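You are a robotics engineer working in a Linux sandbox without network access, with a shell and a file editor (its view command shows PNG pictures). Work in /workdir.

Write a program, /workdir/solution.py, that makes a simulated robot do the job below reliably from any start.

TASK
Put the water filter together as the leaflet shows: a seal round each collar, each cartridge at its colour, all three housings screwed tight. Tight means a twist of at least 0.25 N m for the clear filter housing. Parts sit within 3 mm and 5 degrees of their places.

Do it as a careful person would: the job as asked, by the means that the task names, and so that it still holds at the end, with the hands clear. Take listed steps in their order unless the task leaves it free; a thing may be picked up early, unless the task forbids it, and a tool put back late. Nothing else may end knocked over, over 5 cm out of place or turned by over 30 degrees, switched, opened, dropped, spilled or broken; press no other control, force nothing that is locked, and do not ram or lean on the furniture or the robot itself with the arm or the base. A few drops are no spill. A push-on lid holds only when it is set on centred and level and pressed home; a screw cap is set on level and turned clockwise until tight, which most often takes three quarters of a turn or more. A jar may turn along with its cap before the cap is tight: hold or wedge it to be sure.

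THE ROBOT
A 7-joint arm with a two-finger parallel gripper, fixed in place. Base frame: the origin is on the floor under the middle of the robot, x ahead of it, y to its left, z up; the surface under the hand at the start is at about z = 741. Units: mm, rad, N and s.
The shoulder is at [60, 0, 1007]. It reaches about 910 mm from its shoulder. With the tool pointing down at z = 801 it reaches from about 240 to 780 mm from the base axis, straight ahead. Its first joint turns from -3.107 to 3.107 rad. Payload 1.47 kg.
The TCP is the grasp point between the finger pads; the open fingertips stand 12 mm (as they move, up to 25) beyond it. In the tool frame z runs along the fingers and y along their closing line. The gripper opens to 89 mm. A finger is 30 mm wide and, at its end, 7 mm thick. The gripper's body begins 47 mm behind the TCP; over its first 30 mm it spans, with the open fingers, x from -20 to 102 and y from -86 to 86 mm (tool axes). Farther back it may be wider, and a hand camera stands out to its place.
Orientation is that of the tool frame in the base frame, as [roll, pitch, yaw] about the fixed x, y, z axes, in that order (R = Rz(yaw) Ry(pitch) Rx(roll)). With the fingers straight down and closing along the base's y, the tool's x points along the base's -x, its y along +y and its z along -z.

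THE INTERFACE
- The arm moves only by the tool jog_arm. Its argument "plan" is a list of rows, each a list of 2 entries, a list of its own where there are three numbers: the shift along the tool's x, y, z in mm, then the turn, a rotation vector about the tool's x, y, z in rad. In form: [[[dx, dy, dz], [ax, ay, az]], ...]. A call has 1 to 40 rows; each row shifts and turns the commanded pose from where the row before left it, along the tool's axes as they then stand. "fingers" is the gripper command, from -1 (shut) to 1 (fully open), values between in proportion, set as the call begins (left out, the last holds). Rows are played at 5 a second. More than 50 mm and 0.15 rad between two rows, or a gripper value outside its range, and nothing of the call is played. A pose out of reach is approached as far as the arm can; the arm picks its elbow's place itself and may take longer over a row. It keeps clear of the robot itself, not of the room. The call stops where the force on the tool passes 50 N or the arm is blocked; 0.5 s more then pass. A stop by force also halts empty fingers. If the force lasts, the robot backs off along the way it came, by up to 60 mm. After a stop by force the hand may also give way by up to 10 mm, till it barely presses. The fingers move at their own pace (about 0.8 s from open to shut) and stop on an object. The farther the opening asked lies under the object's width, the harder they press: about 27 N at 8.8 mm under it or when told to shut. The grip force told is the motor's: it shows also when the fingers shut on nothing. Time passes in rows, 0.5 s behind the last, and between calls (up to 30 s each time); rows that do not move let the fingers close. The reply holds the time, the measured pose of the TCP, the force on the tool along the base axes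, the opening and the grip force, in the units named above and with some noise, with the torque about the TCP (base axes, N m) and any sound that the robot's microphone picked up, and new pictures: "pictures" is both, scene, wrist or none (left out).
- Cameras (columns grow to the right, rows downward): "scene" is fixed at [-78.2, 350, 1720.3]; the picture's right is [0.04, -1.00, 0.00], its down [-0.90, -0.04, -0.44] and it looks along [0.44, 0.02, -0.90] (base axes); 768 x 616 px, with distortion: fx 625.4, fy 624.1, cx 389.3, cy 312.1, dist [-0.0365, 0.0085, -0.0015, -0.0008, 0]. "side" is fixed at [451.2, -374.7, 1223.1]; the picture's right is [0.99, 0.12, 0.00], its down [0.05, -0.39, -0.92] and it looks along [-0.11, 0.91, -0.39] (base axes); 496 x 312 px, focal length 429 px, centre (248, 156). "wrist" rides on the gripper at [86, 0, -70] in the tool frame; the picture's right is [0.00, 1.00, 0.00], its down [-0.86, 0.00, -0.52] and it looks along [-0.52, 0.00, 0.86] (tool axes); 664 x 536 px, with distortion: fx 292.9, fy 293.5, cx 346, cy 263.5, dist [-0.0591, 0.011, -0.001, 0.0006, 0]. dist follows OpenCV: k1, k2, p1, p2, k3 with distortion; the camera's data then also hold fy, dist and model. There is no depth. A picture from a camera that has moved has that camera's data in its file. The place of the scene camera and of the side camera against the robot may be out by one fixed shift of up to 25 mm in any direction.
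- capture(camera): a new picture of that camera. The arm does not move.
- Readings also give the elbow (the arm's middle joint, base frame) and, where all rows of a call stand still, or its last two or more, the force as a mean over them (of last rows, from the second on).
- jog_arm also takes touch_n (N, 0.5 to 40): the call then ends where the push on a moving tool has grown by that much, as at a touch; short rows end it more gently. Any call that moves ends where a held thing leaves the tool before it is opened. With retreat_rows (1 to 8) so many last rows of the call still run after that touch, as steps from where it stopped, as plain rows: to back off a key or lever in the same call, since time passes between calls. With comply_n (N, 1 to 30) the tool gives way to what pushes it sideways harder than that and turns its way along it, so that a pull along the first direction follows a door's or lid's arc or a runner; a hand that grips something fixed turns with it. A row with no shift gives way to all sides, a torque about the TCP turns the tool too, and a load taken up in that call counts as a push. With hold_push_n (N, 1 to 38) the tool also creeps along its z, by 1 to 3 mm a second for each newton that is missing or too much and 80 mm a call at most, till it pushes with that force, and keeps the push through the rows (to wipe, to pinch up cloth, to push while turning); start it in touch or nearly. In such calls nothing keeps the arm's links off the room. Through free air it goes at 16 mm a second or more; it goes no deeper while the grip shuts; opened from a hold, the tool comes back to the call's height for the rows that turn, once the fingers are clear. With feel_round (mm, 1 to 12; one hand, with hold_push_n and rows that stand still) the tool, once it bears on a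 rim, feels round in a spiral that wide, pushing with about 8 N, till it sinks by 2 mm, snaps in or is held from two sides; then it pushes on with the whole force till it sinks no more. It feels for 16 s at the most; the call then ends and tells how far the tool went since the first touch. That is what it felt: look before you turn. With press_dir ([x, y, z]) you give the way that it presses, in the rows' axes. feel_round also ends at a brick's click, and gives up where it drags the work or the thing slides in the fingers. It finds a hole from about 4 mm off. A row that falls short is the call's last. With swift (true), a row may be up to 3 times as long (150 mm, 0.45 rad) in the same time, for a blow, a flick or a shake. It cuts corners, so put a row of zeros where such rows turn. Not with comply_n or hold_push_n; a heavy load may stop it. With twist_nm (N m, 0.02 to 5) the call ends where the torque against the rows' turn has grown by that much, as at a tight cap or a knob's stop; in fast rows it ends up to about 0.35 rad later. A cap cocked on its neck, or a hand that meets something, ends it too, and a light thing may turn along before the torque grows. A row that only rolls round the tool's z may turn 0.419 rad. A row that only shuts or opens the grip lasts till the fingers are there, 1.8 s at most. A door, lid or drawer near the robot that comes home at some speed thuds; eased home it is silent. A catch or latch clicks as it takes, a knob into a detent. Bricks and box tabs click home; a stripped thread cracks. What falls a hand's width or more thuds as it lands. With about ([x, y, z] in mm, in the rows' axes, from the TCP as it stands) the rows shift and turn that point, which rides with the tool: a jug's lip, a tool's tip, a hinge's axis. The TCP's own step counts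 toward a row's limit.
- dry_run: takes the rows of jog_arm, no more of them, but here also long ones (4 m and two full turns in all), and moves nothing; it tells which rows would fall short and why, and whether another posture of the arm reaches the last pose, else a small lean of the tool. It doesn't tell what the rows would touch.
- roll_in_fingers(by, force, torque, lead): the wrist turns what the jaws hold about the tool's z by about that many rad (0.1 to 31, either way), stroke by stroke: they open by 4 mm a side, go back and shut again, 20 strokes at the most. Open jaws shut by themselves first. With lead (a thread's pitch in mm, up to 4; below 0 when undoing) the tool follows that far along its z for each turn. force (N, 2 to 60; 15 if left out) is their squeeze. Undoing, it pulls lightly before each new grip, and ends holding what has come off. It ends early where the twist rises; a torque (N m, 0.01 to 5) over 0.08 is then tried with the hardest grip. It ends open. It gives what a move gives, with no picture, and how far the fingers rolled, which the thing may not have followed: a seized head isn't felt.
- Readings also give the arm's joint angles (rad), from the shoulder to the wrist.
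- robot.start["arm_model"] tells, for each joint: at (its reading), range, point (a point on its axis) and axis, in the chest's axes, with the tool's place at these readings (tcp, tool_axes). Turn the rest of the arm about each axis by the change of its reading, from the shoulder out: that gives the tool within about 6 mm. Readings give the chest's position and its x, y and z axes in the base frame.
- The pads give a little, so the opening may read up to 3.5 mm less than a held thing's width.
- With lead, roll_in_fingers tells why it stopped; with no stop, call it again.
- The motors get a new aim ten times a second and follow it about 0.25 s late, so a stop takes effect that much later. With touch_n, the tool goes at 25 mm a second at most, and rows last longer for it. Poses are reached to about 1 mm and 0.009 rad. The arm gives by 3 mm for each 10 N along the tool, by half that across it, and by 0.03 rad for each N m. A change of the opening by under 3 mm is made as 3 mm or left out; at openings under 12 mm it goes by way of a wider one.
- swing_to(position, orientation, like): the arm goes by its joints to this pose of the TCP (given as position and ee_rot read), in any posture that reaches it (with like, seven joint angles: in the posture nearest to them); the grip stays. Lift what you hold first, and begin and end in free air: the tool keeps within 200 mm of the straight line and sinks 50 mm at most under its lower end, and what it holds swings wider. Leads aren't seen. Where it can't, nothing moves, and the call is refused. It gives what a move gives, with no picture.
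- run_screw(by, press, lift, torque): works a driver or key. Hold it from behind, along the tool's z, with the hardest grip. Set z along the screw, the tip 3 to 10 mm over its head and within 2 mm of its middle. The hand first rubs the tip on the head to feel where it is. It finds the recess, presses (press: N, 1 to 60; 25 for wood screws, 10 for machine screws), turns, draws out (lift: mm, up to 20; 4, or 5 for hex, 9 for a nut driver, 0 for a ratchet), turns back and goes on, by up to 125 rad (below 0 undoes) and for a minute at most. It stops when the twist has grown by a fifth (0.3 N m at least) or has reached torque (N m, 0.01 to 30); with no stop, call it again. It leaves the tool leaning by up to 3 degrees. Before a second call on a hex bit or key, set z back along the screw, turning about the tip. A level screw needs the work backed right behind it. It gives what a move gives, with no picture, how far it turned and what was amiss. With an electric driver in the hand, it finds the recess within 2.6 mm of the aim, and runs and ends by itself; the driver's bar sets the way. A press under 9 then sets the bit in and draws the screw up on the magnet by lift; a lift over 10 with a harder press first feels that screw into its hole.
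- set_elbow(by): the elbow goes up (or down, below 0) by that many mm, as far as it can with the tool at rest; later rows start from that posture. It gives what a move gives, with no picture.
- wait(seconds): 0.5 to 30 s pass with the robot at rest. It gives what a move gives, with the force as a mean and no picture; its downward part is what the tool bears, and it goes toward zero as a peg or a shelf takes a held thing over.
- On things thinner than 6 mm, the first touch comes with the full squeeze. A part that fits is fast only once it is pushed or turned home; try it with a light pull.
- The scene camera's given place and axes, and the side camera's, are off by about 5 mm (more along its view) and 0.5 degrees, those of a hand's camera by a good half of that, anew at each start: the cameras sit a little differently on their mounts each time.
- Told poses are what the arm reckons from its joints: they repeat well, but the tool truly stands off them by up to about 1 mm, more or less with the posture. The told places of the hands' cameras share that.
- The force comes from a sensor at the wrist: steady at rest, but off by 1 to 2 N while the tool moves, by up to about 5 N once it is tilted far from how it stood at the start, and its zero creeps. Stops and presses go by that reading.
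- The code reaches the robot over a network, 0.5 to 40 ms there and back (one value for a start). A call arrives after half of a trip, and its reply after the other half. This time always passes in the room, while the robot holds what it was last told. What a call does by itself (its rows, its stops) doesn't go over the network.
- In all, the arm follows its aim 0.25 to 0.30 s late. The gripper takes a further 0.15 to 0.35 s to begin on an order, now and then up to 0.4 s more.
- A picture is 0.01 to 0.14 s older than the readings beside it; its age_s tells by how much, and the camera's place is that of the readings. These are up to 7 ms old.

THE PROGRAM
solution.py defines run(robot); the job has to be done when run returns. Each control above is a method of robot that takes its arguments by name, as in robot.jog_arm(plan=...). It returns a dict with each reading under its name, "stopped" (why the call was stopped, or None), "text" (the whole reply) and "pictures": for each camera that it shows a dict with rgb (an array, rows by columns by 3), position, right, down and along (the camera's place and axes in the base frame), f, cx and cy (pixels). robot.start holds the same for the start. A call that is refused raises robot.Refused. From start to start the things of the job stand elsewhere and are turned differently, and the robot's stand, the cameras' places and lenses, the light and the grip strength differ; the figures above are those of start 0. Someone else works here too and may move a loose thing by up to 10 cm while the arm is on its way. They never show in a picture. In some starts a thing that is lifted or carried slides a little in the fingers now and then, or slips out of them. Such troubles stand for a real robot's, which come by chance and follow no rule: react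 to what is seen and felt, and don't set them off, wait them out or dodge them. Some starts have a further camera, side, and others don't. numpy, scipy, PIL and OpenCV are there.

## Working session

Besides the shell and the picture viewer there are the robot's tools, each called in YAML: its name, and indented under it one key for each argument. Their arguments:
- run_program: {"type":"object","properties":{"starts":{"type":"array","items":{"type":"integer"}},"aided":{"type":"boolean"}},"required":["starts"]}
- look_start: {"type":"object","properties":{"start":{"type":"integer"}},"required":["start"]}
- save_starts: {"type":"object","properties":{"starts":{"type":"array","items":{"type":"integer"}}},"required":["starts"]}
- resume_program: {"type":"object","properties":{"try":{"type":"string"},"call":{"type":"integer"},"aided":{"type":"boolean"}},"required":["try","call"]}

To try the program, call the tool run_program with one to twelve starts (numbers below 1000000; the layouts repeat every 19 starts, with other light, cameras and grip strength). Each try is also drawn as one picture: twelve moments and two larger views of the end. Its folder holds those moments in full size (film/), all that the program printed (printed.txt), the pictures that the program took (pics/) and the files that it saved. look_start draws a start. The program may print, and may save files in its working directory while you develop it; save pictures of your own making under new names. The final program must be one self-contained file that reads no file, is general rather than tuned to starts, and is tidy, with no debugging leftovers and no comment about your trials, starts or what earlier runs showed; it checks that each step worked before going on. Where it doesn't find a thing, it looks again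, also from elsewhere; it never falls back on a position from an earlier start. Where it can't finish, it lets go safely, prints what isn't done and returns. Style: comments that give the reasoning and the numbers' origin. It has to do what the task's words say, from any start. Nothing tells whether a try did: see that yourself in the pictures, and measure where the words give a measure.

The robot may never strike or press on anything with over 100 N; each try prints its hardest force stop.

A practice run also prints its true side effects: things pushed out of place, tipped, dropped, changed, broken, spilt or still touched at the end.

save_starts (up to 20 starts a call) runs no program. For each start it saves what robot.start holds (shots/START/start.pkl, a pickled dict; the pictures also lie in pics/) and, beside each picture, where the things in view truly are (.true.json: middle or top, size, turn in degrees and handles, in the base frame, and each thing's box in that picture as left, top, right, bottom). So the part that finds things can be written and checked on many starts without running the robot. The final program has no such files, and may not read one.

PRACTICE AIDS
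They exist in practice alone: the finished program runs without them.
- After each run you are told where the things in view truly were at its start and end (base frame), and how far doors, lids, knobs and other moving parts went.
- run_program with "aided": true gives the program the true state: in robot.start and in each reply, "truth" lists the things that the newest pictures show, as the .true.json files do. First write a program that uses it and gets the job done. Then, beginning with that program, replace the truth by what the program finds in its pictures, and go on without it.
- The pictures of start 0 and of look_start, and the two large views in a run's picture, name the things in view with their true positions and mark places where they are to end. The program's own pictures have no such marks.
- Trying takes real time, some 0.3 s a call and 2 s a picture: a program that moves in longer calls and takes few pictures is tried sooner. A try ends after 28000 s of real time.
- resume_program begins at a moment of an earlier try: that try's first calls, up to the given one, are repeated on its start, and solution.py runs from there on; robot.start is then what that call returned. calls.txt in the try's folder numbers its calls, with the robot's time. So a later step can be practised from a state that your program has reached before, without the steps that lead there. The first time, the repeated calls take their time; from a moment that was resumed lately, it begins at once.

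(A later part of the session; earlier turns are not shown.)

```bash
cd /workdir && sed -n 360,700p src/e_job.py
```

```text
        arm.aim = arm.pose
        arm.move(arm.p + 25 * UP, step=4)
        return True

    # Setting down -----------------------------------------------------------------------------
    def crowding(self, spots, radius):
        """What speaks against putting something of this radius on these spots of the table (inf: no room)."""
        others = [thing.distance(spots + 25 * UP) for thing in self.things(self.table, self.clutter)]
        room = np.min([self.clutter.room_at(spots), *others], axis=0) - radius
        return np.where(room > 6, 4 * np.exp(-room / 20), np.inf)

    def set_down(self, upright):
        """Stand the held part on a free spot of the table, or lay it there. Returns False if there is none."""
        arm, held = self.arm, self.arm.held
        spots = self.clutter.grid[::8, ::8].reshape(-1, 3)
        outside = self.table.overhang(spots)
        spots, cost = spots[outside < 15], np.exp(outside[outside < 15] / 10)
        # At about 510 mm from the shoulder the tool can lean every way.
        remote = abs(norm(level(spots - arm.kinematics.shoulder)) - 510)
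        cost += self.crowding(spots, held.radius) + norm(level(spots - arm.p)) / 200 + (remote / 80) ** 2
        best, angle = combinations(np.argsort(cost)[:50], turns(18))
        spots, cost = spots[best.astype(int)], cost[best.astype(int)]
        axis = arm.R @ held.axis
        R = rotation(UP, angle) @ shortest_turn(axis, UP if upright else unit(level(axis))) @ arm.R
        p = spots + UP * (held.length / 2 if upright else held.radius) - R @ held.centre
        if not upright:
            # Lying crosswise to the arm, it is easiest to take up again.
            cost += 5 * abs(dot(R @ held.axis, arm.outward(spots)))
            for end in (-0.35, 0.35):
                cost += self.crowding(spots + end * held.length * R @ held.axis, held.radius) / 2
        opening = arm.opening + 18
        away = 20 * UP - 60 * R[:, :, 2]
        way = arm.go_best([(p + 40 * UP, R), (p + 5 * UP, R), (p + away, R)], cost, opening, self.things())
        if way is None:
            return False
        # A part that has slid in the fingers touches early; the slow move then finds the table again.
        arm.feel(p[way] + 12 * UP, step=3)
        if not arm.feel(p[way] - 20 * UP, force=3, step=1.5):
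            raise Trouble(f'the {held.name} did not come to rest on the table')
        self.loose.append(held.moved(p[way], R[way]))
        arm.release(opening)
        arm.move(arm.aim[0] + away[way], step=10)
        return True

    def fetch(self, kind):
        """Get a cartridge into the hand by its top, or a housing by its hexagon.

        One that lies is first stood on the table. Where the arm has no grasp for that, the part is
        first laid in a better place.
        """
        for _ in range(6):
            part = self.find(kind, self.arm.kinematics.shoulder)     # the nearest clears the way to the rest
            if part.lying:
                # A cartridge is the same at both ends, so either may become its top.
                upright = self.pick_lying(part, to_stand=True)
                if not upright and kind in COLOURS:
                    part.axis = -part.axis
                    upright = self.pick_lying(part, to_stand=True)
                held = upright or self.pick_lying(part, False) or self.pick_lying(part, False, snug=True)
                if not held and self.roll_free(part):
                    continue
            elif kind in COLOURS:
                if self.pick_standing(part, lift=100):
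                    return
                held = upright = False
            else:
                if self.grasp(part, *self.cap_grasps(part), np.zeros(6), CAP_OPENING, CAP_FLATS, 50, 30):
                    return
                held = upright = self.pick_standing(part, lift=50)
            if not held:
                raise Trouble(f'the {part.name} is out of reach')
            if not (self.set_down(upright) or part.lying and upright and self.set_down(False)):
                raise Trouble(f'there is no place to set the {part.name} down')
        raise Trouble(f'the {name_of(kind)} does not stay upright')

    # Fitting ----------------------------------------------------------------------------------
    def upright_tool(self, angles):
        """The tool's axes with the held part upright, turned about the vertical by these angles."""
        return rotation(UP, angles) @ shortest_turn(self.arm.R @ self.arm.held.axis, UP) @ self.arm.R

    def carry_to_collar(self, stations, cost, opening, *without):
        """Bring the held part over a collar by the best of the ways, and return that way's number."""
        way = self.arm.go_best(stations, cost, opening, self.things(self.clutter, *without), passed=[self.clutter])
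        if way is None:
            raise Trouble('the collar is out of reach')
        self.look_past_part()
        return way

    def look_past_part(self):
        """See whether the held part has slid, and whether the base is still in its place."""
        arm, view = self.arm, self.picture()
        if self.base is not self.doubted and not base_in_place(view, self.base, self.fitted):
            self.doubted = self.base
            raise Trouble('the filter base is not seen where it was')
        arm.held = spot_in_hand(view, arm.held.moved(*arm.pose), *arm.pose).seen_from(*arm.pose)

    def lower_onto(self, collar, start, seat, depth):
        """Lower the held part's foot on a collar's axis, slowly from one height to `depth` under another.

        If it catches above that seat, look again and try a little to the sides, first along the
        tool's x, where the fingers do not centre it.
        """
        arm = self.arm
        x, y, hover = unit(level(arm.R[:, 0])), unit(level(arm.R[:, 1])), arm.aim[0][2]
        for aside in (0 * x, 2.5 * x, -2.5 * x, 2.5 * y, -2.5 * y, 5 * x, -5 * x):
            target = self.base.collar(collar, start) + aside
            if not arm.feel(target - arm.R @ arm.held.foot, step=5):
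                arm.trim(arm.held.foot, target)
                arm.feel(arm.aim[0] - (start - seat + depth) * UP, force=3.5, step=2)
            if arm.held.moved(*arm.pose).foot[2] < self.table.z + seat:
                return
            arm.move(level(arm.aim[0]) + hover * UP, step=8)
            self.look_past_part()
        raise Trouble(f'the {arm.held.name} does not go on')

    def fit_seal(self, collar):
        arm = self.arm
        seal = self.find('seal', self.base.collar(collar))
        nearest, offset = self.base.nearest_collar(seal.centre)
        if norm(offset) < SEAL_RADIUS - 5:      # it has fallen over a spigot
            if (nearest, 'seal') not in self.fitted:
                return self.settle_seal(seal, nearest)
            self.inspect(nearest, 'seal')
            if (nearest, 'seal') not in self.fitted:
                raise Trouble(f'the seal on collar {nearest + 1} no longer sits right')
        self.pick_seal(seal)
        over = self.base.collar(collar, SPIGOT_TOP + 15)
        R = self.upright_tool(turns(36))
        p = over - R @ arm.held.centre
        self.carry_to_collar([(p + 50 * UP, R), (p, R)], np.zeros(36), 15)
        if arm.held.moved(*arm.pose).tilt > np.radians(8):
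            R = self.upright_tool(turns(36))
            arm.go_best([(over + 10 * UP - R @ arm.held.centre, R)], abs(wrap(turns(36))), 15, self.things(self.clutter))
        arm.trim(arm.held.centre, over)
        # The inner finger lands on the collar's rim. Let go there, the seal drops round the collar.
        arm.feel(arm.aim[0] - 25 * UP, force=2, step=1.5)
        arm.release(15)
        arm.move(arm.aim[0] + 50 * UP, step=10)

    def settle_seal(self, seal, collar):
        """Bring down a seal that has caught on its collar.

        It leans, with its low side on the deck. Pushed up to the collar there, it clears the rim
        on the other side and drops. One that is stuck higher up is wiped down to the deck first.
        """
        arm, middle = self.arm, self.base.collar(collar)
        if seal.centre[2] - SEAL_RADIUS * np.sin(seal.tilt) > self.table.z + DECK + 2 * SEAL_CORD:
            self.straddle(middle, bearing(seal.axis), 2 * COLLAR_RADIUS + 4, seal)
        else:
            offset = level(seal.centre - middle)
            low_side = unit(offset + SEAL_RADIUS * level(seal.axis))
            # The pushing finger starts 4 mm outside the seal, the other 5 mm behind the collar.
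            push = offset @ low_side + seal.radius * np.cos(seal.tilt) + 4 - (COLLAR_RADIUS + SEAL_CORD)
            self.straddle(middle + (push - 1) / 2 * low_side, bearing(low_side), 2 * COLLAR_RADIUS + 9 + push, seal)
            arm.move(arm.aim[0] + 0.8 * UP)
            arm.feel(arm.aim[0] - (push + 2) * low_side, force=2.5, step=1)
            arm.move(arm.aim[0] + 1.5 * low_side)
        arm.move(arm.aim[0] + 50 * UP, step=10)
        self.inspect(collar, 'seal')

    def fit_cartridge(self, collar):
        arm = self.arm
        self.fetch(COLOURS[collar])
        opening = 2 * CARTRIDGE_RADIUS + 15
        R = self.upright_tool(turns(36))
        p = self.base.collar(collar, DECK) - R @ arm.held.foot
        self.carry_to_collar([(p + 75 * UP, R), (p, R), (p - 50 * R[:, :, 2], R)], np.zeros(36), opening)
        arm.move(arm.aim[0], self.upright_tool(0.0))
        # It slides over the spigot without force; 7 mm under the collar's rim, it can only be inside.
        self.lower_onto(collar, SPIGOT_TOP + 10, COLLAR_TOP - 7, depth=18)
        arm.release(opening)
        arm.move(arm.aim[0] - 50 * arm.R[:, 2], step=10)

    def fit_housing(self, collar):
        if (collar, 'housing') in self.fitted:
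            self.take_cap_again(collar)
        else:
            self.set_housing_on(collar)
        self.screw(collar)

    def set_housing_on(self, collar):
        arm = self.arm
        self.fetch('housing')
        # The mouth has to pass over the cartridge. If the arm does not reach that high so far out,
        # the housing goes on leaning towards the robot, for which its bore leaves 11 mm of play.
        top = DECK + CARTRIDGE_LENGTH
        angle, lean = combinations(turns(24), np.radians([0, 3, 6]))
        upright = self.upright_tool(angle)
        leaning = rotation(np.cross(arm.outward(self.base.collar(collar)), UP), lean) @ upright
        stations = [(self.base.collar(collar, height) - R @ arm.held.foot, R)
                    for height, R in [(top + 22, leaning), (SPIGOT_TOP + 5, upright)]]
        R = upright[self.carry_to_collar(stations, 10 * lean, CAP_OPENING)]
        self.lower_onto(collar, top + 10, top - 10, depth=5)
        low = self.base.collar(collar, SPIGOT_TOP + 5)
        if arm.feel(low - R @ arm.held.foot, R, step=5):
            raise Trouble('the housing caught on the cartridge')
        arm.trim(arm.held.foot, low)
        if not arm.feel(arm.aim[0] - 28 * UP, force=5, step=1.5):
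            raise Trouble('the housing did not meet the collar')
        self.fitted[collar, 'housing'] = arm.held.moved(*arm.pose)
        arm.held = None
        if arm.p[2] - self.table.z > THREAD_START + CAP_GRIP + 2.5:     # it has slid: take it lower
            arm.set_opening(CAP_OPENING)
            self.grip_cap(self.base.collar(collar, THREAD_START + CAP_GRIP))

    def take_cap_again(self, collar):
        housing = self.fitted[collar, 'housing']
        p, R = self.cap_grasps(housing)
        way = self.arm.go_best([(p + 40 * UP, R), (p, R)], np.zeros(6), CAP_OPENING, self.things(housing), [housing])
        if way is None:
            raise Trouble('the housing on the collar is out of reach')
        self.arm.set_opening(CAP_OPENING)
        self.grip_cap(p[way])

    def grip_cap(self, p):
        """Go down over the hexagon of a housing that stands on its collar, and shut on it."""
        arm = self.arm
        arm.trim(np.zeros(3), level(p) + UP * arm.p[2])
        arm.feel(arm.aim[0] + UP * (p[2] - arm.p[2]), step=3)
        arm.set_opening(0)
        if abs(arm.opening - CAP_FLATS) > 6.5:
            raise Trouble('the fingers missed the hexagon')

    def screw(self, collar):
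        """Turn the gripped housing clockwise, stroke by stroke, until the wrist feels it tight.

        The thread has a pitch of 3 mm, so it takes about 2.7 turns down to the seal. A stroke goes
        as far as the last joint does; a light push lets the hand follow the thread.
        """
        arm = self.arm
        step = 0.14
        for _ in range(8):
            rows = int(np.clip((arm.kinematics.high[6] - 0.3 - arm.q[6]) / step, 1, 40))
            stopped = arm.jog([[[0, 0, 0], [0, 0, step]]] * rows, hold_push_n=5, twist_nm=0.3)
            if stopped and arm.p[2] - self.table.z > THREAD_END + CAP_GRIP + 4.5:
                # Stiff while still so far over the seal, it is cocked: undo the stroke.
                rows = int(np.clip((arm.q[6] - arm.kinematics.low[6] - 0.3) / step, 1, 40))
                arm.jog([[[0, 0, 0], [0, 0, -step]]] * rows, hold_push_n=2, twist_nm=0.8)
                raise Trouble('the housing jams on the thread')
            tight = stopped and self.tighten()
            on_corners = arm.opening > CAP_FLATS + 3.5
            arm.release(CAP_OPENING)
            arm.aim = arm.pose
            height = min(arm.p[2] - self.table.z, THREAD_START + 3 + CAP_GRIP)
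            p, angle = self.base.collar(collar, height), bearing(arm.R[:, 0])
            if tight:
                self.tight.add(collar)
                return arm.move(p + 30 * UP, step=10)
            # Come back, clear of the shoulder, to another pair of the hexagon's flats.
            room = arm.q[6] - arm.kinematics.low[6] - 0.2
            back = room - (room + on_corners * np.pi / 6) % (np.pi / 3)
            if arm.play([(p + 8 * UP, pointing_down(angle + back * share)) for share in np.linspace(0, 1, 40)]):
                raise Trouble('the hand was stopped while it turned back')
            arm.aim = arm.pose      # the push had taken the commanded pose some millimetres deeper
            self.grip_cap(p)
        raise Trouble('the housing does not get tight')

    def tighten(self):
        """Turn on in small steps until the twist, read at rest, shows the housing tight.

        The wrist gives 0.03 rad for each N m, so a step adds 0.2 N m at the most.
        """
        for _ in range(25):
            if self.arm.reply['torque'][2] > TIGHT:
                return True
            self.arm.jog([[[0, 0, 0], [0, 0, 0.006]], STILL])
        return False

    # The whole ---------------------------------------------------------------------------------
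    def recover(self):
        """Get the hand empty and clear after a step that failed."""
        arm = self.arm
        arm.aim = arm.pose
        if arm.held:
            part = arm.held.moved(*arm.pose)
            collar, offset = self.base.nearest_collar(part.foot)
            # A housing that is already over its cartridge cannot fall: it is simply let go.
            if not (part.kind == 'housing' and norm(offset) < 8 and part.foot[2] < self.table.z + CARTRIDGE_LENGTH):
                with suppress(Trouble):
                    arm.move(arm.p + 20 * UP, step=10)
                    if self.set_down(upright=not part.lying):
                        return
        with suppress(Trouble):
            if arm.held:
                arm.feel(level(arm.p) + UP * self.table.z, step=3)
        arm.release(min(FULL_OPENING, arm.opening + 16))
        with suppress(Trouble):
            if arm.p[2] < self.table.z + THREAD_START + CAP_GRIP + 30:
                arm.back_off(60)

    def open_steps(self):
        """What is still to do, in the leaflet's order: all seals, all cartridges, all housings."""
        steps = [step for kinds in (['seal'] * 3, COLOURS, ['housing'] * 3) for step in enumerate(kinds)]
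        return [(collar, kind) for collar, kind in steps
                if (collar, kind) not in self.fitted or kind == 'housing' and collar not in self.tight]

    def attempt(self, collar, kind):
        """Try once to fit a part, and look at the result."""
        try:
            if abs(self.arm.q[2]) > 0.9:
                self.rise()
            {'seal': self.fit_seal, 'housing': self.fit_housing}.get(kind, self.fit_cartridge)(collar)
        except (Trouble, self.robot.Refused) as trouble:
            print(f'Collar {collar + 1}, {name_of(kind)}: {trouble}.')
            self.recover()
        with suppress(Trouble):
            part = self.inspect(collar, kind)
            if (collar, kind) in self.fitted:
                self.doubted = None
            elif part:
                print(f'Collar {collar + 1}: the {part.name} does not sit right.')
                self.arm.lost = part

    def prepare(self):
        for _ in range(3):
            try:
                self.find_base()
                return self.survey()
            except Trouble as trouble:
                print(f'Looking again: {trouble}.')
                self.recover()
        raise Trouble('the filter base could not be located')

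    def run(self):
        try:
            self.prepare()
            attempts = Counter()
            while self.open_steps() and attempts[self.open_steps()[0]] < 9:
                attempts[self.open_steps()[0]] += 1
                self.attempt(*self.open_steps()[0])
        except (Trouble, self.robot.Refused) as trouble:
            print(f'Giving up: {trouble}.')
            self.recover()
        with suppress(Trouble):
            self.rise()
        missing = [f'{name_of(kind)} on collar {collar + 1}' for collar, kind in self.open_steps()]
        print('Not done: ' + ', '.join(missing) + '.' if missing else 'The filter is put together and tight.')


def run(robot):
    Job(robot).run()
```

```bash
cd /workdir && cat t24.py && cat dev.py && cat mkres.py && cat src/z_drop.py && ls -d runs/* 2>/dev/null | tail -8; ls
```

```text
from t8 import *
dbg()
for run in ['035_start19','035_start33']:
    N=[n for n,s in enumerate(states(run)) if 'out of reach' in str(s[0])]
    for n in (N[0],N[-1]):
        j=job(run,n);p=min(j.loose,key=lambda p:norm(p.centre-j.tried[-1]));print(run,n,states(run)[n][:2],p.centre,'leaflet',j.leaflet.distance(p.surface()).min(),'base',j.base.distance(p.surface()).min())
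        Job.picture=lambda s:(_ for _ in ()).throw(Moved())
        t=time.time()
        try: print(j.pick_lying(p,False,True));j.robot.width=0;print(j.roll_free(p),time.time()-t)
        except Moved: print('grasp found')
import pickle,glob,cv2,numpy as np,os,sys,time
np.set_printoptions(precision=2,suppress=True,linewidth=200)
for f in sorted(glob.glob('/workdir/src/[a-e]_*.py')): exec(compile(open(f).read(),f,'exec'))
from mont import mont
def log(run):
    L=pickle.load(open(f'/workdir/runs/{run}/log.pkl','rb'))
    if L[-1]['base']: L[0]['white']=white_of([view(L,0),view(L,1)],Base(*L[-1]['base']))
    return L
def view(L,n,mount=None):
    e=L[n];p=dict(e['pic']);p['rgb']=cv2.imdecode(p['rgb'],1)
    v=View(p,L[-1]['mount'] if mount is None else mount,L[0].get('white',np.ones(3)));v.base=L[-1]['base'] and Base(*(e['base'] or L[-1]['base']));v.truth=e['truth'];v.e=e;v.n=n;return v
def bgr(v):
    im=np.ascontiguousarray(cv2.imdecode(v.e['pic']['rgb'],1)[...,::-1]);cv2.putText(im,str(v.n),(5,22),0,.8,(0,255,255),2);return im
if __name__=='__main__':
    ims=[]
    for a in sys.argv[3:]:
        if 'start' in a: L=log(a)
        else: ims.append(bgr(view(L,int(a))))
    mont(ims,'v/a.png',int(sys.argv[1]),int(sys.argv[2]))
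import zlib
_s=open('/workdir/src/z_log.py').read();exec(_s[_s.index('def thaw'):_s.index('STATES = []')])
class Moved(Exception): pass
class Fake:
    class Refused(Exception): pass
    def __init__(s,arm): s.arm=arm;s.t=0;s.cmd=arm.aim;s.width=None
    def jog_arm(s,plan,fingers=None,**o):
        a=s.arm;p,R=s.cmd;poses=[]
        for d,r in plan: p=p+R@d;R=R@rotation(np.array(r,float));poses.append((p,R))
        q=a.kinematics.follow(a.q,poses)
        if q is None: raise Trouble('FAKE: cannot follow')
        s.cmd=(p,R);s.t+=len(plan)*.2+.5
        w=a.opening if fingers is None else (fingers+1)*44.5 if fingers>-1 else s.width
        return {'position':p,'ee_rot':Rotation.from_matrix(R).as_euler('xyz'),'joint angles':q[-1],'grip_width':w,'stopped':None,'time':s.t}
def states(run): return pickle.load(open(f'/workdir/runs/{run}/states.pkl','rb'))
def job(run,n):
    j=thaw(pickle.loads(zlib.decompress(states(run)[n][2])));j.robot=j.arm.robot=Fake(j.arm);return j
def draw_map(j,extra=()):
    c=j.clutter;im=np.where(c.busy[...,None],np.uint8([60,60,60]),np.uint8([220,220,220]))
    for t in j.things(j.table,j.clutter): im[t.distance(c.grid+25*UP)<0]=(200,100,0)
    im=cv2.resize(im,None,fx=2,fy=2,interpolation=0);px=lambda p:tuple(np.int32((p[:2]-c.grid[0,0,:2])/1.5))
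    cv2.polylines(im,[cv2.convexHull(np.array([px(p) for p in j.on_table]))],True,(0,160,0))
    for r in (330,660): cv2.circle(im,px(j.arm.kinematics.shoulder),int(r/1.5),(0,0,255))
    for p in extra: cv2.circle(im,px(p),3,(255,0,255),-1)
    cv2.circle(im,px(j.arm.p),6,(0,200,255),2)
    return np.ascontiguousarray(im[150:850,150:850][::-1])
import sys,pickle,base64,os
os.system('bash /workdir/build.sh')
run,st,code=sys.argv[1:4]
if st.startswith('p'):
    e=pickle.load(open(f'runs/{run}/log.pkl','rb'))[int(st[1:])];e={k:e[k] for k in ('mount','base','leaflet','loose','fitted')}
    init=f'''e = pickle.loads(base64.b64decode({base64.b64encode(pickle.dumps(e))!r}))
    j = Job(robot); j.mount = e['mount']; j.base = Base(*e['base']); j.table = Table(j.base.centre[2]); j.leaflet = Leaflet(**e['leaflet'])
    j.clutter = Clutter(j.base.centre); j.loose = [Part(**p) for p in e['loose']]; j.fitted = {{k: j.base.seated(*k) for k in e['fitted']}}
    j.on_table = [p.centre for p in j.loose]'''
else:
    s=pickle.load(open(f'runs/{run}/states.pkl','rb'))[int(st)];print(s[:2]);os.system(f'grep " {s[1]} s" runs/{run}/calls.txt')
    init=f'''j = thaw(pickle.loads(zlib.decompress(base64.b64decode({base64.b64encode(s[2])!r}))))
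    j.robot = j.arm.robot = robot; j.arm.read(robot.start if 'position' in robot.start else robot.wait(seconds=0.5)); JOB.append(j)'''
open('solution.py','a').write(f'''
import base64
def _run(robot):
    {init}
    arm = j.arm
'''+''.join('    '+l+'\n' for l in code.split('\n')))


# ======== development overlay: let go of the load at a random point of a carry ========
_play = Arm.play
DROPS = {'left': 4, 'rng': None, 'p': {'seal': 0.2, 'housing': 0.35}, 'last': -99}
def _play2(self, poses, **o):
    D = DROPS
    if D['rng'] is None: D['rng'] = np.random.default_rng(int(abs(sum(self.robot.start['pictures']['scene']['position'])) * 10) + SEED)
    if (self.held and sys._getframe(1).f_code.co_name == 'travel' and len(poses) > 5 and D['left'] and len(LOG) > D['last'] + 12
            and D['rng'].random() < D['p'].get(self.held.kind, 0.45)):
        D['left'] -= 1; D['last'] = len(LOG)
        k = int(D['rng'].integers(2, len(poses))); _play(self, poses[:k]); h = self.held.moved(*self.pose)
        self.set_opening(self.opening + 8); self.robot.wait(seconds=1.5); self.set_opening(0)
        T = self.robot.capture(camera='scene').get('truth') or []
        T = sorted([t for t in T if h.kind in t['name'] and 'rest' not in t['name']], key=lambda t: norm(level(t['centre'] - h.centre)))
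        print('DROP', h.kind, h.centre, 'tilt %.0f' % np.degrees(h.tilt), '->', [(t['centre'], t['tilt']) for t in T[:1]])
        self.check_hold()
        return _play(self, poses[k:], **o)
    return _play(self, poses, **o)
Arm.play = _play2
runs/034_start3
runs/034_start5
runs/035_start19
runs/035_start21
runs/035_start23
runs/035_start25
runs/035_start28
runs/035_start33
build.sh
cam0.py
chk.py
dev.py
e1.py
e2.py
e3.py
e4.py
e5.py
e6.py
ed.py
final.py
k1.py
lib0.py
m1.py
m2.py
m3.py
mkres.py
mont.py
pics
runs
shots
solution.py
src
src_bak1
src_bak2
src_bak3
start0
t1.py
t10.py
t11.py
t12.py
t13.py
t14.py
t15.py
t16.py
t17.py
t18.py
t19.py
t2.py
t20.py
t21.py
t22.py
t23.py
t24.py
t3.py
t4.py
t5.py
t6.py
t7.py
t8.py
t9.py
tab.py
tr.sh
v
```

```bash
cd /workdir && cat src/c_view.py
```

```text
# ---------------------------------------------------------------------------------------------
# Pictures
# ---------------------------------------------------------------------------------------------
def sample(image, uv):
    """The image's values at any array of pixel positions."""
    flat = uv.reshape(-1, 2).astype(np.float32)
    rows = np.resize(flat, (len(flat) // 1000 + 1, 1000, 2))    # remap wants a picture-like map
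    values = cv2.remap(image, rows, None, cv2.INTER_LINEAR, borderMode=cv2.BORDER_REPLICATE)
    return values.reshape(-1, *image.shape[2:])[:len(flat)].reshape(*uv.shape[:-1], *image.shape[2:])


def plane_grid(centre, half, step):
    """A square of points on the level plane through a centre."""
    x, y = np.meshgrid(*[np.arange(-half, half + step / 2, step)] * 2)
    return centre + np.dstack([x, y, np.zeros_like(x)])


class View:
    """A picture of the hand camera with its geometry."""

    def __init__(self, picture, mount, white, base=None, holding=False):
        self.rgb = cv2.GaussianBlur((picture['rgb'] / white).astype(np.float32), (0, 0), 0.6)
        red, green, blue = np.moveaxis(self.rgb, 2, 0)
        self.grey = self.rgb.mean(axis=2)
        self.bright = np.percentile(self.grey[:len(self.grey) // 2], 80)    # about that of the table
        # These three hardly change with the light. The added grey keeps the grain of dark places down.
        self.shade = np.log(self.grey + 10)
        self.blueness = (blue - red) / (self.grey + 30)
        self.redness = (red - 2 * green + blue) / (self.grey + 30)     # about nil for wood
        self.told_p = np.array(picture['position'], dtype=float)
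        self.told_R = np.column_stack([picture['right'], picture['down'], picture['along']])
        self.focal = np.array([picture['f'], picture.get('fy', picture['f'])])
        self.middle = np.array([picture['cx'], picture['cy']])
        self.dist = np.array(picture.get('dist', np.zeros(5)), dtype=float)
        # The open fingers reach up to 0.16 focal lengths under the picture's centre, the gripper's
        # body to 0.66. A held part is seen between the fingers.
        self.last_row = self.middle[1] + (0.66 if holding else 0.16) * self.focal[1]
        self.base = base
        self.set_mount(mount)

    def set_mount(self, mount):
        """Correct the told place by how the camera truly sits: shift and turn in its own axes."""
        self.p = self.told_p + self.told_R @ mount[:3]
        self.R = self.told_R @ rotation(mount[3:])

    def project(self, points):
        local = (points - self.p) @ self.R
        depth = np.maximum(local[..., 2], 1.0)
        x, y = local[..., 0] / depth, local[..., 1] / depth
        k1, k2, p1, p2, k3 = self.dist
        r2 = np.minimum(x * x + y * y, 4.0)
        radial = 1 + r2 * (k1 + r2 * (k2 + r2 * k3))
        return np.stack([x * radial + 2 * p1 * x * y + p2 * (r2 + 2 * x * x),
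                         y * radial + 2 * p2 * x * y + p1 * (r2 + 2 * y * y)], axis=-1) * self.focal + self.middle

    def rays(self, uv):
        flat = cv2.undistortPoints(((uv - self.middle) / self.focal).reshape(-1, 1, 2), np.eye(3), self.dist)
        return unit(np.column_stack([flat[:, 0], np.ones(len(flat))]) @ self.R.T).reshape(*uv.shape[:-1], 3)

    def on_level(self, uv, z):
        """Where the pixels' rays meet the level plane at height z."""
        rays = self.rays(uv)
        return self.p + rays * (z - self.p[2]) / np.minimum(rays[..., 2:], -0.05)

    def shows(self, points, border=4):
        """Whether points lie in the part of the picture that the hand leaves free."""
        u, v = np.moveaxis(self.project(points), -1, 0)
        return (u > border) & (u < self.grey.shape[1] - border) & (v > border) & (v < self.last_row - border)


# ---------------------------------------------------------------------------------------------
# Finding the filter base, and calibrating the camera on it
# ---------------------------------------------------------------------------------------------
def ring_kernel(step, *bands):
    """A filter made of rings (inner radius, outer radius, weight), each averaged over its area."""
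    half = np.ceil(max(outer for _, outer, _ in bands) / step) * step
    radius = norm(plane_grid(np.zeros(3), half, step))
    masks = [((radius >= inner) & (radius < outer), weight) for inner, outer, weight in bands]
    return sum(mask * weight / mask.sum() for mask, weight in masks)


def peaks(response, least, count, apart):
    """The highest local maxima of a map that are over `least`, as index pairs."""
    tops = (response > least) & (response >= cv2.dilate(response, np.ones((2 * apart + 1,) * 2)))
    return sorted(map(tuple, np.argwhere(tops)), key=lambda peak: -response[peak])[:count]


def filtered(views, channel, grid, kernel):
    """A filter's response on a level plane: the least of the views, so only what is at that height counts."""
    return np.min([cv2.filter2D(sample(getattr(view, channel), view.project(grid)), -1, kernel) * view.shows(grid)
                   for view in views], axis=0)


def seen_at(views, channel, points):
    """The median of a channel over some points."""
    return np.median(np.concatenate([sample(getattr(view, channel), view.project(points)) for view in views]), axis=0)


def spot_base(views, middle):
    """The filter base by its three collars: grey wells in a white deck, evenly spaced on a line."""
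    grid = plane_grid(middle + UP * (DECK + COLLAR_TOP) / 2, 400, 2)
    response = filtered(views, 'shade', grid, ring_kernel(2, (9, 19, -1), (27, 36, 1)))
    wells = [(grid[peak], response[peak]) for peak in peaks(response, 0.12, 30, 8)]
    rows = [(min(a[1], b[1], c[1]), Base(level(b[0]) + UP * middle[2], bearing(c[0] - a[0])))
            for a, b, c in product(wells, repeat=3)
            if abs(norm(c[0] - a[0]) - 2 * COLLAR_PITCH) < 12 and norm(a[0] + c[0] - 2 * b[0]) < 10]

    def deck_shade(base, stretch):
        x, y = combinations(stretch, [-40, -25, -10, 42])
        return seen_at(views, 'shade', base.centre + np.column_stack([x, y, np.full_like(x, DECK)]) @ base.axes.T)

    if not rows:
        raise Trouble('the filter base is not in view')
    # Each row is there both ways round. Only at the tap's end does the deck go on beyond 140 mm.
    return max(rows, key=lambda row: row[0] + 2 * deck_shade(row[1], [-120, -42, 42, 120])
               + deck_shade(row[1], [146, 151, 156]))[1]


def white_of(views, base):
    """The camera's colour cast, from the white deck."""
    x, y = combinations([-122, -42, 42, 125], [-15, 0, 15, 40])
    colour = seen_at(views, 'rgb', base.centre + np.column_stack([x, y, np.full_like(x, DECK)]) @ base.axes.T)
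    return colour / colour.mean()


def spigot_pixel(view, guess, reach):
    """The middle of a spigot's dark bore (3.75 mm radius, in a bright rim to 5.5 mm), or None."""
    if not view.shows(guess, 8):
        return None
    grid = plane_grid(guess, reach + 6, 0.25)
    patch = sample(view.grey, view.project(grid))
    response = cv2.filter2D(patch, -1, ring_kernel(0.25, (0, 3.3, -1), (4.2, 5.5, 1)))
    response[norm(grid - guess) > reach] = 0
    peak = np.unravel_index(response.argmax(), response.shape)
    if response[peak] < 0.25 * np.percentile(patch, 95):
        return None
    weight = np.maximum(response - 0.8 * response[peak], 0) * (norm(grid - grid[peak]) < 3)
    return view.project(np.tensordot(weight, grid, 2) / weight.sum())


def calibrate(views, base, mount, reach, table_z=None):
    """Fit the camera's mount and the base's pose to the spigots in views from all round.

    Each spigot is looked for within `reach` of where it should be.
    """
    seen = [(view, index, spigot_pixel(view, base.collar(index, SPIGOT_TOP), reach))
            for view in views for index in range(3)]
    seen = [sighting for sighting in seen if sighting[2] is not None]
    if len(seen) < 5:
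        raise Trouble('the spigots of the filter base are not to be seen')

    def misfit(x):
        for view in views:
            view.set_mount(x[4:])
        errors = [view.project(Base(x[:3], x[3]).collar(index, SPIGOT_TOP)) - uv for view, index, uv in seen]
        # A bore is found to half a pixel; the mount is told to about 3 mm and 0.3 degrees.
        height = 0 if table_z is None else (x[2] - table_z) / 0.2
        return np.r_[np.ravel(errors) / 0.5, height, x[4:7] / 3, x[7:] / np.radians(0.3)]

    x = least_squares(misfit, np.r_[base.centre, base.angle, mount], loss='soft_l1', x_scale='jac').x
    if np.median(abs(misfit(x)[:-7])) > 2:
        raise Trouble('the spigots do not fit the filter base')
    return Base(x[:3], x[3]), x[4:]


def spot_leaflet(views, table_z):
    """The leaflet, as the leaning plane in which the print seen in several views lies; or None."""
    sift, points = cv2.SIFT_create(), [np.zeros((0, 3))]
    features = [(view, *sift.detectAndCompute(np.clip(view.grey, 0, 255).astype(np.uint8), None)) for view in views]
    for index, (view_a, keys_a, codes_a) in enumerate(features):
        for view_b, keys_b, codes_b in features[:index]:
            matches = cv2.BFMatcher(crossCheck=True).match(codes_a, codes_b)
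            a = view_a.rays(np.array([keys_a[match.queryIdx].pt for match in matches]))
            b = view_b.rays(np.array([keys_b[match.trainIdx].pt for match in matches]))
            normal, between = np.cross(a, b), view_b.p - view_a.p
            depth = dot(np.cross(between, b), normal) / np.maximum(dot(normal, normal), 1e-9)
            good = (abs(unit(normal) @ between) < 3) & (norm(normal) > 0.15) & (depth > 100) & (depth < 800)
            points.append((view_a.p + a * depth[:, None])[good])
    points = np.vstack(points) - UP * table_z
    points = points[(points[:, 2] > 20) & (points[:, 2] < LEAFLET_TOP)]
    if len(points) < 15:
        return None
    # Slid down the slope to the table, the leaflet's points all come to lie on its front edge.
    angles = turns(180)
    fronts = heading(angles) @ points.T - points[:, 2] * np.tan(LEAFLET_LEAN)
    votes = np.array([(abs(front[:, None] - front) < 6).sum(axis=1) for front in fronts])
    best, seed = np.unravel_index(votes.argmax(), votes.shape)
    on_sheet = points[abs(fronts[best] - fronts[best, seed]) < 6]
    if len(on_sheet) < 15 or np.ptp(on_sheet[:, 2]) < 80:
        return None
    sideways = heading(angles[best] + np.pi / 2)
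    foot = fronts[best][abs(fronts[best] - fronts[best, seed]) < 6].mean() * heading(angles[best]) + UP * table_z
    # Its middle is where there is a long edge half its width to either side.
    middles = np.mean(np.percentile(on_sheet @ sideways, [2, 98])) + np.arange(-65, 66)
    slope = np.arange(20, 180, 4)[:, None] * (UP + np.tan(LEAFLET_LEAN) * heading(angles[best]))
    merit = np.zeros(len(middles))
    for view, side in product(views, [-0.5, 0.5]):
        edges = foot + (middles + side * LEAFLET_WIDTH)[:, None, None] * sideways + slope
        step = sample(view.rgb, view.project(edges + 2 * sideways)) - sample(view.rgb, view.project(edges - 2 * sideways))
        merit += np.sum(np.sqrt(norm(step)) * view.shows(edges), axis=1)
    return Leaflet(foot + middles[merit.argmax()] * sideways, angles[best])
```

```bash
cd /workdir && cat src/d_parts.py
```

```text
# ---------------------------------------------------------------------------------------------
# Finding the parts: colour filters propose a pose, and the part's outline is fitted to the edges
# ---------------------------------------------------------------------------------------------
def prism_edges(part, eye, radius, low, high, sides=24, with_face=False):
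    """Points and directions along the outline of a prism round the part's axis, seen from `eye`.

    With `with_face`, all the rim of an end that is turned to the eye counts as well.
    """
    a, b = across_axis(part.axis)
    angle = (turns(sides) + part.corner)[:, None]
    corners = radius * (np.cos(angle) * a + np.sin(angle) * b)
    edges = np.roll(corners, -1, axis=0) - corners
    eye = eye - part.centre
    facing = dot(eye - corners, corners + edges / 2) > 0
    points, directions = [], []
    for height, end_facing in [(low, eye @ part.axis < low), (high, eye @ part.axis > high)]:
        rim = (facing != end_facing) | (end_facing and with_face)
        for share in ([0.2, 0.4, 0.6, 0.8] if sides == 6 else [0.5]):
            points += list(corners[rim] + share * edges[rim] + height * part.axis)
            directions += list(unit(edges[rim]))
    for corner, height in product(corners[facing != np.roll(facing, 1)], np.arange(low + 4, high - 2, 6)):
        points.append(corner + height * part.axis)
        directions.append(part.axis)
    return part.centre + np.reshape(points, (-1, 3)), np.reshape(directions, (-1, 3))


def circle(centre, axis, radius, count):
    a, b = across_axis(axis)
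    angle = turns(count)[:, None]
    return centre + radius * (np.cos(angle) * a + np.sin(angle) * b), np.cos(angle) * b - np.sin(angle) * a


def behind_disc(points, eye, centre, axis, radius):
    """Whether a disc hides points from the eye."""
    share = ((centre - points) @ axis) / ((eye - points) @ axis + 1e-9)
    return (share > 0) & (share < 1) & (norm(points + share[:, None] * (eye - points) - centre) < radius)


def outline(view, part):
    """Points and directions along those lines of a part that the view should show."""
    half, eye = part.length / 2, view.p
    if part.kind == 'seal':
        points, directions = circle(part.centre, part.axis, SEAL_RADIUS, 48)
        hidden = np.any([behind_disc(points, eye, view.base.collar(index, COLLAR_TOP), UP, COLLAR_RADIUS + 1.5)
                         for index in range(3)], axis=0)
    elif part.kind == 'deck':
        sides = [(x, y, 0, 1, 0, 0) for x in np.linspace(*DECK_ENDS, 20)[1:-1] for y in (-DECK_HALF_WIDTH, DECK_HALF_WIDTH)]
        ends = [(x, y, 0, 0, 1, 0) for x in DECK_ENDS for y in np.linspace(-45, 45, 14)]
        points, directions = np.reshape(sides + ends, (-1, 2, 3)).transpose(1, 0, 2) @ rotation(UP, part.corner).T
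        points, hidden = points + part.centre, np.False_
    elif part.kind == 'housing':
        shoulder = half - CAP_HEIGHT    # it is rounded off over 4 mm
        points, directions = map(np.vstack, zip(prism_edges(part, eye, part.radius, -half, shoulder - 4),
                                                prism_edges(part, eye, CAP_RADIUS, shoulder, half, sides=6)))
        hidden = behind_disc(points, eye, part.centre + (shoulder - 1) * part.axis, part.axis, part.radius - 2)
    else:
        pieces = [prism_edges(part, eye, part.radius, -half, half, with_face=True)]
        pieces += [circle(end, part.axis, BORE_RADIUS, 14) for end in (part.top, part.foot)
                   if unit(eye - end) @ unit(end - part.centre) > 0.3]
        points, directions = map(np.vstack, zip(*pieces))
        hidden = np.False_
    visible = view.shows(points) & ~hidden
    return points[visible], directions[visible]


def edge_strength(step, grey):
    """A step in colour, as a multiple of what grain gives at this brightness.

    A change of hue counts threefold, as that is most of what there is to see of a clear housing.
    """
    lighter = step.mean(axis=-1)
    return np.hypot(lighter, 3 * norm(step - lighter[..., None])) / (4 + 0.03 * grey)


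def nearest_edges(view, part, window):
    """For points on the outline: their normals in the picture, how far along these an edge lies,
    and how clear that edge is.

    For a seal it is the crest of its red line, not an edge. The window is in pixels.
    """
    points, directions = outline(view, part)
    uv = view.project(points)
    along = unit(view.project(points + directions) - uv)
    normals = along[:, ::-1] * [1, -1]
    offsets = np.arange(-window - 0.5, window + 0.6, 0.25)

    def profile(image, shift):
        at = uv[:, None] + (offsets + shift)[..., None] * normals[:, None]
        return sum(sample(image, at + side * along[:, None]) for side in (-2, -1, 0, 1, 2)) / 5

    if part.kind == 'seal':
        cord = SEAL_CORD * view.focal[0] / norm(points - view.p)[:, None]
        middle = np.mean([profile(view.redness, share * cord) for share in (-0.4, -0.2, 0, 0.2, 0.4)], axis=0)
        flanks = (profile(view.redness, 1.5 + 0.6 * cord) + profile(view.redness, -1.5 - 0.6 * cord)) / 2
        strength = (middle - flanks) / 0.12
    else:
        strength = edge_strength(profile(view.rgb, 1) - profile(view.rgb, -1), profile(view.grey, 0))
    crest = np.zeros_like(strength, dtype=bool)
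    crest[:, 1:-1] = (strength[:, 1:-1] >= np.maximum(strength[:, 2:], strength[:, :-2])) & (strength[:, 1:-1] > 1)
    merit = crest * np.sqrt(abs(strength)) * np.exp(-(offsets / window) ** 2)
    best = merit.max(axis=1)
    return points, normals, np.where(best > 0, offsets[merit.argmax(axis=1)], np.inf), np.minimum(best, 3) ** 2 / 4


def fit(views, part, shifts, twists, pivot=None, windows=(6, 4, 3, 2)):
    """Move a part so that its outline lies on the edges in the views, and score the result.

    `shifts` and `twists` are the ways in which it may move, each as long as is likely.
    """
    shifts, twists = np.reshape(shifts, (-1, 3)), np.reshape(twists, (-1, 3))
    pivot = part.centre if pivot is None else pivot
    total = np.zeros(len(shifts) + len(twists))
    for window in windows:
        rows, misses, trust = [], [], []
        for view in views:
            points, normals, miss, clearness = nearest_edges(view, part, window)
            found = np.isfinite(miss)
            points, normals = points[found], normals[found]
            motions = [*shifts, *(np.cross(twist, points - pivot) for twist in twists)]
            rows.append(np.column_stack([dot(view.project(points + motion / 100) - view.project(points), normals) * 100
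                                         for motion in motions]))
            misses.append(miss[found])
            trust.append(clearness[found])
        rows, misses, trust = map(np.concatenate, (rows, misses, trust))
        change = np.zeros_like(total)
        for _ in range(5):
            weight = trust / (1 + ((misses - rows @ change) / (0.3 * window)) ** 2)
            change = np.linalg.solve(rows.T * weight @ rows + np.eye(len(total)), rows.T * weight @ misses - total)
        total += change
        R = rotation(change[len(shifts):] @ twists)
        part = part.moved(pivot - R @ pivot + change[:len(shifts)] @ shifts, R)
    return replace(part, score=support(views, part))


def support(views, part):
    """The share of the outline that has an edge on it, in the view that bears it out least."""
    shares = []
    for view in views:
        near = max(1.0, view.focal[0] / norm(part.centre - view.p))   # a pixel, or a millimetre
        misses = nearest_edges(view, part, 2 * near)[2]
        shares.append(np.sum(abs(misses) <= near) / max(len(misses), 16))
    return min(shares)


def cap_support(views, part):
    """The share of the outline of a housing's cap that has blue inside it and none outside."""
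    middle, shares = part.top - part.axis * CAP_HEIGHT / 2, []
    for view in views:
        rim = prism_edges(part, view.p, CAP_RADIUS, part.length / 2 - CAP_HEIGHT, part.length / 2, sides=6)[0]
        inner, outer = (sample(view.blueness, view.project(middle + scale * (rim - middle))) for scale in (0.7, 1.3))
        shares.append(np.mean(inner - outer > 0.2))
    return min(shares)


def fit_ring(views, seal, windows=(6, 4, 3, 2)):
    """Fit a seal to several views. If that leaves much of its line unexplained, it may lean any way."""
    def free_fit(guess):
        return fit(views, guess, np.diag([15, 15, 5]), 0.15 * np.array(across_axis(guess.axis)), windows=windows)

    seal = free_fit(seal)
    if not 0.3 < seal.score < 0.9:
        return seal
    leaning = max((free_fit(Part('seal', seal.centre + 6 * UP, rotation(heading(angle), lean) @ UP))
                   for angle, lean in product(turns(6), [0.35, 0.7])), key=lambda fitted: fitted.score)
    return leaning if leaning.score > seal.score + 0.08 else seal


def fit_resting(views, part, windows=(6, 4, 3, 2)):
    """Fit a part that rests on something. Its height and tilt are only told by two views."""
    if len(views) > 1 and part.kind == 'seal':
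        return fit_ring(views, part, windows)
    shifts, twists = [[15, 0, 0], [0, 15, 0]], [0.3 * UP]
    part = fit(views, part, shifts, twists, windows=windows)
    if part.kind == 'housing':
        twists.append(0.3 * part.axis)
        part = max((fit(views, replace(part, corner=part.corner + turn), shifts, twists, windows=windows[-3:])
                    for turn in np.radians([0, 20, 40])), key=lambda fitted: fitted.score)
    if len(views) > 1 and part.lying:
        # Most often it lies flat, so the pictures have to speak clearly for anything else.
        propped = fit(views, part, [*shifts, 5 * UP], [*twists, 0.1 * across_axis(part.axis)[0]], windows=windows)
        part = propped if propped.score > part.score + 0.15 else part
    if part.kind == 'housing':      # in some light, half the outline of its clear body does not show
        part.score = 0.75 * part.score + 0.25 * cap_support(views, part)
    return part


def cartridge_colour(views, part):
    """Which cartridge this is, by the colour of its upper face; None if it is none of them."""
    if part.lying:
        face = part.centre + np.linspace(-45, 45, 12)[:, None] * part.axis + 10 * UP
    else:
        face = circle(part.top, part.axis, 14, 12)[0]
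    red, green, blue = seen_at(views, 'rgb', face) / np.mean([view.bright for view in views])
    if blue < 0.42 * red and blue < 0.7 * green:    # the wooden rest has half as much blue as red
        return 'orange'
    if max(red, green, blue) < 0.42:
        return 'black'
    if min(red, green, blue) > 0.8 and abs(red - blue) < 0.15:
        return 'white'
    return None


def bore_contrast(views, part):
    """How much darker a standing cartridge's bore is than its face; a bare collar's well is not."""
    return min(seen_at([view], 'shade', circle(part.top, UP, 14, 12)[0])
               - seen_at([view], 'shade', circle(part.top, UP, 5, 12)[0]) for view in views)


def bar_kernel(step, angle, length, width):
    """A filter for a bar that is turned by an angle, against the band round it."""
    x, y, _ = np.moveaxis(plane_grid(np.zeros(3), np.ceil(0.7 * length / step) * step, step) @ rotation(UP, angle), 2, 0)
    distance = outside_by(abs(x) - length / 2, abs(y) - width / 2)
    inside, around = distance < -3, (distance > 3) & (distance < 12)
    return inside / inside.sum() - around / around.sum()


def propose_seals(views, grid, step):
    kernel = ring_kernel(step, (17, 22, -0.5), (24.5, 29.5, 1), (32, 37, -0.5))
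    for height in (0, REST_TOP, 25, DECK, COLLAR_TOP):
        plane = grid + UP * (height + SEAL_CORD / 2)
        for peak in peaks(filtered(views, 'redness', plane, kernel), 0.1, 5, 6):
            yield Part('seal', plane[peak], UP)


def propose_standing_cartridges(views, grid, step):
    """The dark bore in the top face."""
    kernel = ring_kernel(step, (0, 7, -1), (11, 17.5, 1))
    for height in STANDING_HEIGHTS:
        plane = grid + UP * (height + CARTRIDGE_LENGTH)
        for peak in peaks(filtered(views, 'shade', plane, kernel), 0.3, 14, 5):
            part = Part('white', plane[peak] - UP * CARTRIDGE_LENGTH / 2, UP)
            if cartridge_colour(views, part) and bore_contrast(views, part) > 0.55:
                yield part


def propose_lying_cartridges(views, grid, step, colour):
    channel, sign = {'white': ('shade', 1), 'black': ('shade', -1), 'orange': ('blueness', -1)}[colour]
    angles = turns(36)[:18]
    for height in (0, DECK + 10):
        plane = grid + UP * (height + CARTRIDGE_RADIUS)
        responses = np.array([filtered(views, channel, plane,
                                       sign * bar_kernel(step, angle, CARTRIDGE_LENGTH, 2 * CARTRIDGE_RADIUS))
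                              for angle in angles])
        for peak in peaks(responses.max(axis=0), 0.06, 8, 8):
            part = Part(colour, plane[peak], heading(angles[responses[:, peak[0], peak[1]].argmax()]))
            if cartridge_colour(views, part) == colour:
                yield part


def housing_tint(views, part):
    """How much bluer a lying housing's body is than the table beside it.

    The median along its length is not swayed by the cap of another housing close by.
    """
    along = np.linspace(-60, 35, 10)[:, None, None] * part.axis
    points = part.centre + along + np.array([-17, 0, 17, -40, 40])[:, None] * across_axis(part.axis)[0]
    tint = np.mean([np.clip(sample(view.blueness, view.project(points)), -0.05, 0.25) for view in views], axis=0)
    return np.median(tint[:, :3].mean(axis=1)) - np.median(tint[:, 3:])


def propose_housings(views, grid, step):
    """The blue cap, and for a lying housing the direction in which its bluish body goes."""
    to_cap = (HOUSING_LENGTH - CAP_HEIGHT) / 2
    plane = grid + UP * (HOUSING_LENGTH - CAP_HEIGHT / 2)
    for peak in peaks(filtered(views, 'blueness', plane, ring_kernel(step, (0, 19, 1), (24, 34, -1))), 0.25, 4, 8):
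        yield Part('housing', plane[peak] - UP * to_cap, UP)
    plane, axes = grid + UP * HOUSING_RADIUS, heading(turns(60))
    for peak in peaks(filtered(views, 'blueness', plane, ring_kernel(step, (0, 10, 1), (26, 36, -1))), 0.18, 6, 7):
        tint = np.array([housing_tint(views, Part('housing', plane[peak] - axis * to_cap, axis)) for axis in axes])
        tint = (np.roll(tint, 1) + tint + np.roll(tint, -1)) / 3
        likely = tint >= np.max([np.roll(tint, shift) for shift in range(-6, 7)], axis=0)
        # The side of the cap that is turned to the camera draws the peak along the axis.
        parts = [fit_resting(views, Part('housing', plane[peak] - axis * (to_cap + shift), axis))
                 for axis, shift in product(axes[likely & (tint > max(0.02, tint.max() / 2))], [0, -9, 9])]
        if parts:
            yield max(parts, key=lambda part: part.score)


def spot_parts(views, middle, colours):
    """The parts on the table round a point of it. Cartridges of the colours given may also lie."""
    step = 2.5
    grid = plane_grid(middle, 400, step)
    found = []

    def consider(proposals, least=0.45):
        for part in sorted((fit_resting(views, part) for part in proposals), key=lambda part: -part.score):
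            if part.score < least or views[0].base.distance(part.surface()).min() < -6:
                continue
            if part.kind in COLOURS:
                part.kind = cartridge_colour(views, part)
            taken = any(other.kind == part.kind and (part.kind in COLOURS or norm(other.centre - part.centre) < 25
                                                     or part.kind == 'housing' and other.distance(part.centre) < 20)
                        for other in found)
            if part.kind and not taken:
                found.append(part)

    consider(propose_seals(views, grid, step), least=0.55)
    consider(propose_standing_cartridges(views, grid, step))
    consider(propose_housings(views, grid, step))
    for colour in colours:
        if not any(part.kind == colour for part in found):
            consider(propose_lying_cartridges(views, grid[::2, ::2], 2 * step, colour), least=0.66)
    return found


def spot_on_collar(views, seated):
    """A part that is at or somewhat above its seat, as it is seen; None if it is not there."""
    guesses = [replace(seated, centre=seated.centre + rise * UP) for rise in (0, 8, 20)]
    if seated.kind == 'seal':
        parts = [fit_ring(views, guess) for guess in guesses]
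    elif seated.kind == 'housing':
        parts = [fit(views, replace(guess, corner=corner), 5 * np.eye(3), 0.3 * UP)
                 for guess, corner in product(guesses, np.radians([0, 20, 40]))]
    else:
        parts = [fit(views, guess, 5 * np.eye(3), 0.03 * np.eye(3)[:2]) for guess in guesses]
    part = max(parts, key=lambda fitted: fitted.score)
    if part.kind == 'housing' and seen_at(views, 'blueness', circle(part.top, UP, 10, 8)[0]) < 0.3:
        return None
    if part.kind in COLOURS and (bore_contrast(views, part) < 0.55 or cartridge_colour(views, part) != part.kind):
        return None
    return part if part.score > 0.35 else None


def base_in_place(view, base, fitted):
    """Whether a view past a held part shows a bare spigot, or a part on a collar, where it was."""
    if any(spigot_pixel(view, base.collar(index, SPIGOT_TOP), 2.5) is not None
           for index, colour in enumerate(COLOURS) if (index, colour) not in fitted):
        return True
    for part in fitted.values():
        seen = fit([view], part, np.eye(3), [], windows=(4, 3))
        if seen.score > 0.45 and norm(seen.centre - part.centre) < 4:
            return True
    return False


def spot_moved_base(views, base):
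    """Where the filter base stands if its deck is no longer where it was; None if it still is."""
    def fit_deck(centre, angle):
        return fit(views, Part('deck', centre, UP, angle), 15 * np.eye(3)[:2], [0.1 * UP], windows=(10, 6, 4, 3, 2))

    deck = fit_deck(base.collar(1, DECK), base.angle)
    if deck.score < 0.45:
        grid = plane_grid(base.collar(1, DECK), 330, 5)
        for angle in base.angle + np.radians(np.arange(-88, 89, 8)):
            response = filtered(views, 'shade', grid, bar_kernel(5, angle, np.ptp(DECK_ENDS), 2 * DECK_HALF_WIDTH))
            others = [fit_deck(grid[peak] - heading(angle) * np.mean(DECK_ENDS), angle) for peak in peaks(response, 0, 2, 4)]
            deck = max([deck, *others], key=lambda fitted: fitted.score)
    moved = Base(deck.centre - UP * DECK, deck.corner)
    shift = max(norm(moved.collar(index) - base.collar(index)) for index in range(3))
    stayed = support(views, Part('deck', base.collar(1, DECK), UP, base.angle))
    return moved if shift > 3 and deck.score > max(0.45, stayed + 0.15) else None


def spot_in_hand(view, part, p, R):
    """The held part as it is seen, given where the grasp put it and the tool's pose.

    Its weight may have slid it straight down. Between flat fingers it can also shift and swing in
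    their plane, but one picture tells that less well, so it has to be clearly the better fit.
    """
    def best_fit(asides, swings, shifts, twists):
        guesses = [part.moved(-p, np.eye(3)).moved(p - slide * UP + aside * R[:, 0], rotation(R[:, 1], swing))
                   for slide, aside, swing in product(range(0, 16 if part.kind not in COLOURS else 36, 5), asides, swings)]
        return max((fit([view], guess, shifts, twists, pivot=p, windows=(10, 6, 4, 3)) for guess in guesses),
                   key=lambda fitted: fitted.score - norm((fitted.foot - part.foot) * [0.01, 0.01, 0.002]))

    slid = best_fit([0], [0], np.diag([0.2, 0.2, 4]), [])
    shifts = [3 * R[:, 0], R[:, 1], 4 * R[:, 2]]
    if part.kind == 'seal':     # it is pinched in one place only, and can go much farther
        swung = best_fit([0, -6, 6, -12, 12], [0, -0.25, 0.25], shifts, 0.2 * R.T[:2])
    else:
        swung = best_fit([0], [0, -0.08, 0.08], shifts, 0.06 * R[:, 1])
    if swung.score > max(0.6, slid.score + 0.15):
        return swung
    return replace(part, centre=level(part.centre) + UP * slid.centre[2]) if slid.score > 0.5 else part


class Clutter:
    """A map of where the table is bare. What is neither bare nor a known part may be anything."""

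    STEP, HALF = 3.0, 750.0
    HEIGHT = 85.0           # taken for all such things: that of a dish with a lid

    def __init__(self, centre):
        self.grid = plane_grid(centre, self.HALF, self.STEP)
        self.busy = np.ones(self.grid.shape[:2], dtype=bool)
        self.room = np.zeros(self.busy.shape, dtype=np.float32)

    def update(self, views, parts):
        """Bare table shows no edges. What a part hides stays on the map as it was."""
        seen, edges = np.zeros((2, *self.busy.shape), dtype=bool)
        for view in views:
            hidden = np.zeros_like(view.grey)
            for part in parts:
                if view.shows(part.surface(), -30).any():
                    cv2.fillConvexPoly(hidden, cv2.convexHull(view.project(part.surface()).astype(np.int32)), 1)
            uv = view.project(self.grid)
            shown = view.shows(self.grid) & (sample(cv2.dilate(hidden, np.ones((11, 11))), uv) == 0)
            colour = cv2.GaussianBlur(sample(view.rgb, uv), (0, 0), 0.8)
            strength = np.hypot(*[edge_strength(2 * step, colour.mean(axis=2)) for step in np.gradient(colour, axis=(0, 1))])
            seen |= shown
            edges |= shown & (strength > 1.1)
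        self.busy[seen] = edges[seen]
        self.clear(*parts)

    def clear(self, *parts):
        """Where a cartridge or housing rests, nothing else can be."""
        for part in parts:
            if part.kind != 'seal' and part.foot[2] < self.grid[0, 0, 2] + part.radius + 5:
                self.busy[part.distance(self.grid + UP * part.radius) < 22] = False
        self.room = cv2.distanceTransform((~self.busy).astype(np.uint8), cv2.DIST_L2, 3) * self.STEP

    def room_at(self, points):
        return sample(self.room, (points[..., :2] - self.grid[0, 0, :2]) / self.STEP)

    def distance(self, points):
        """Never under 2 mm: the planner shuns such places, but goes there if it has to."""
        return np.maximum(2, outside_by(self.room_at(points), points[..., 2] - self.grid[0, 0, 2] - self.HEIGHT))
```

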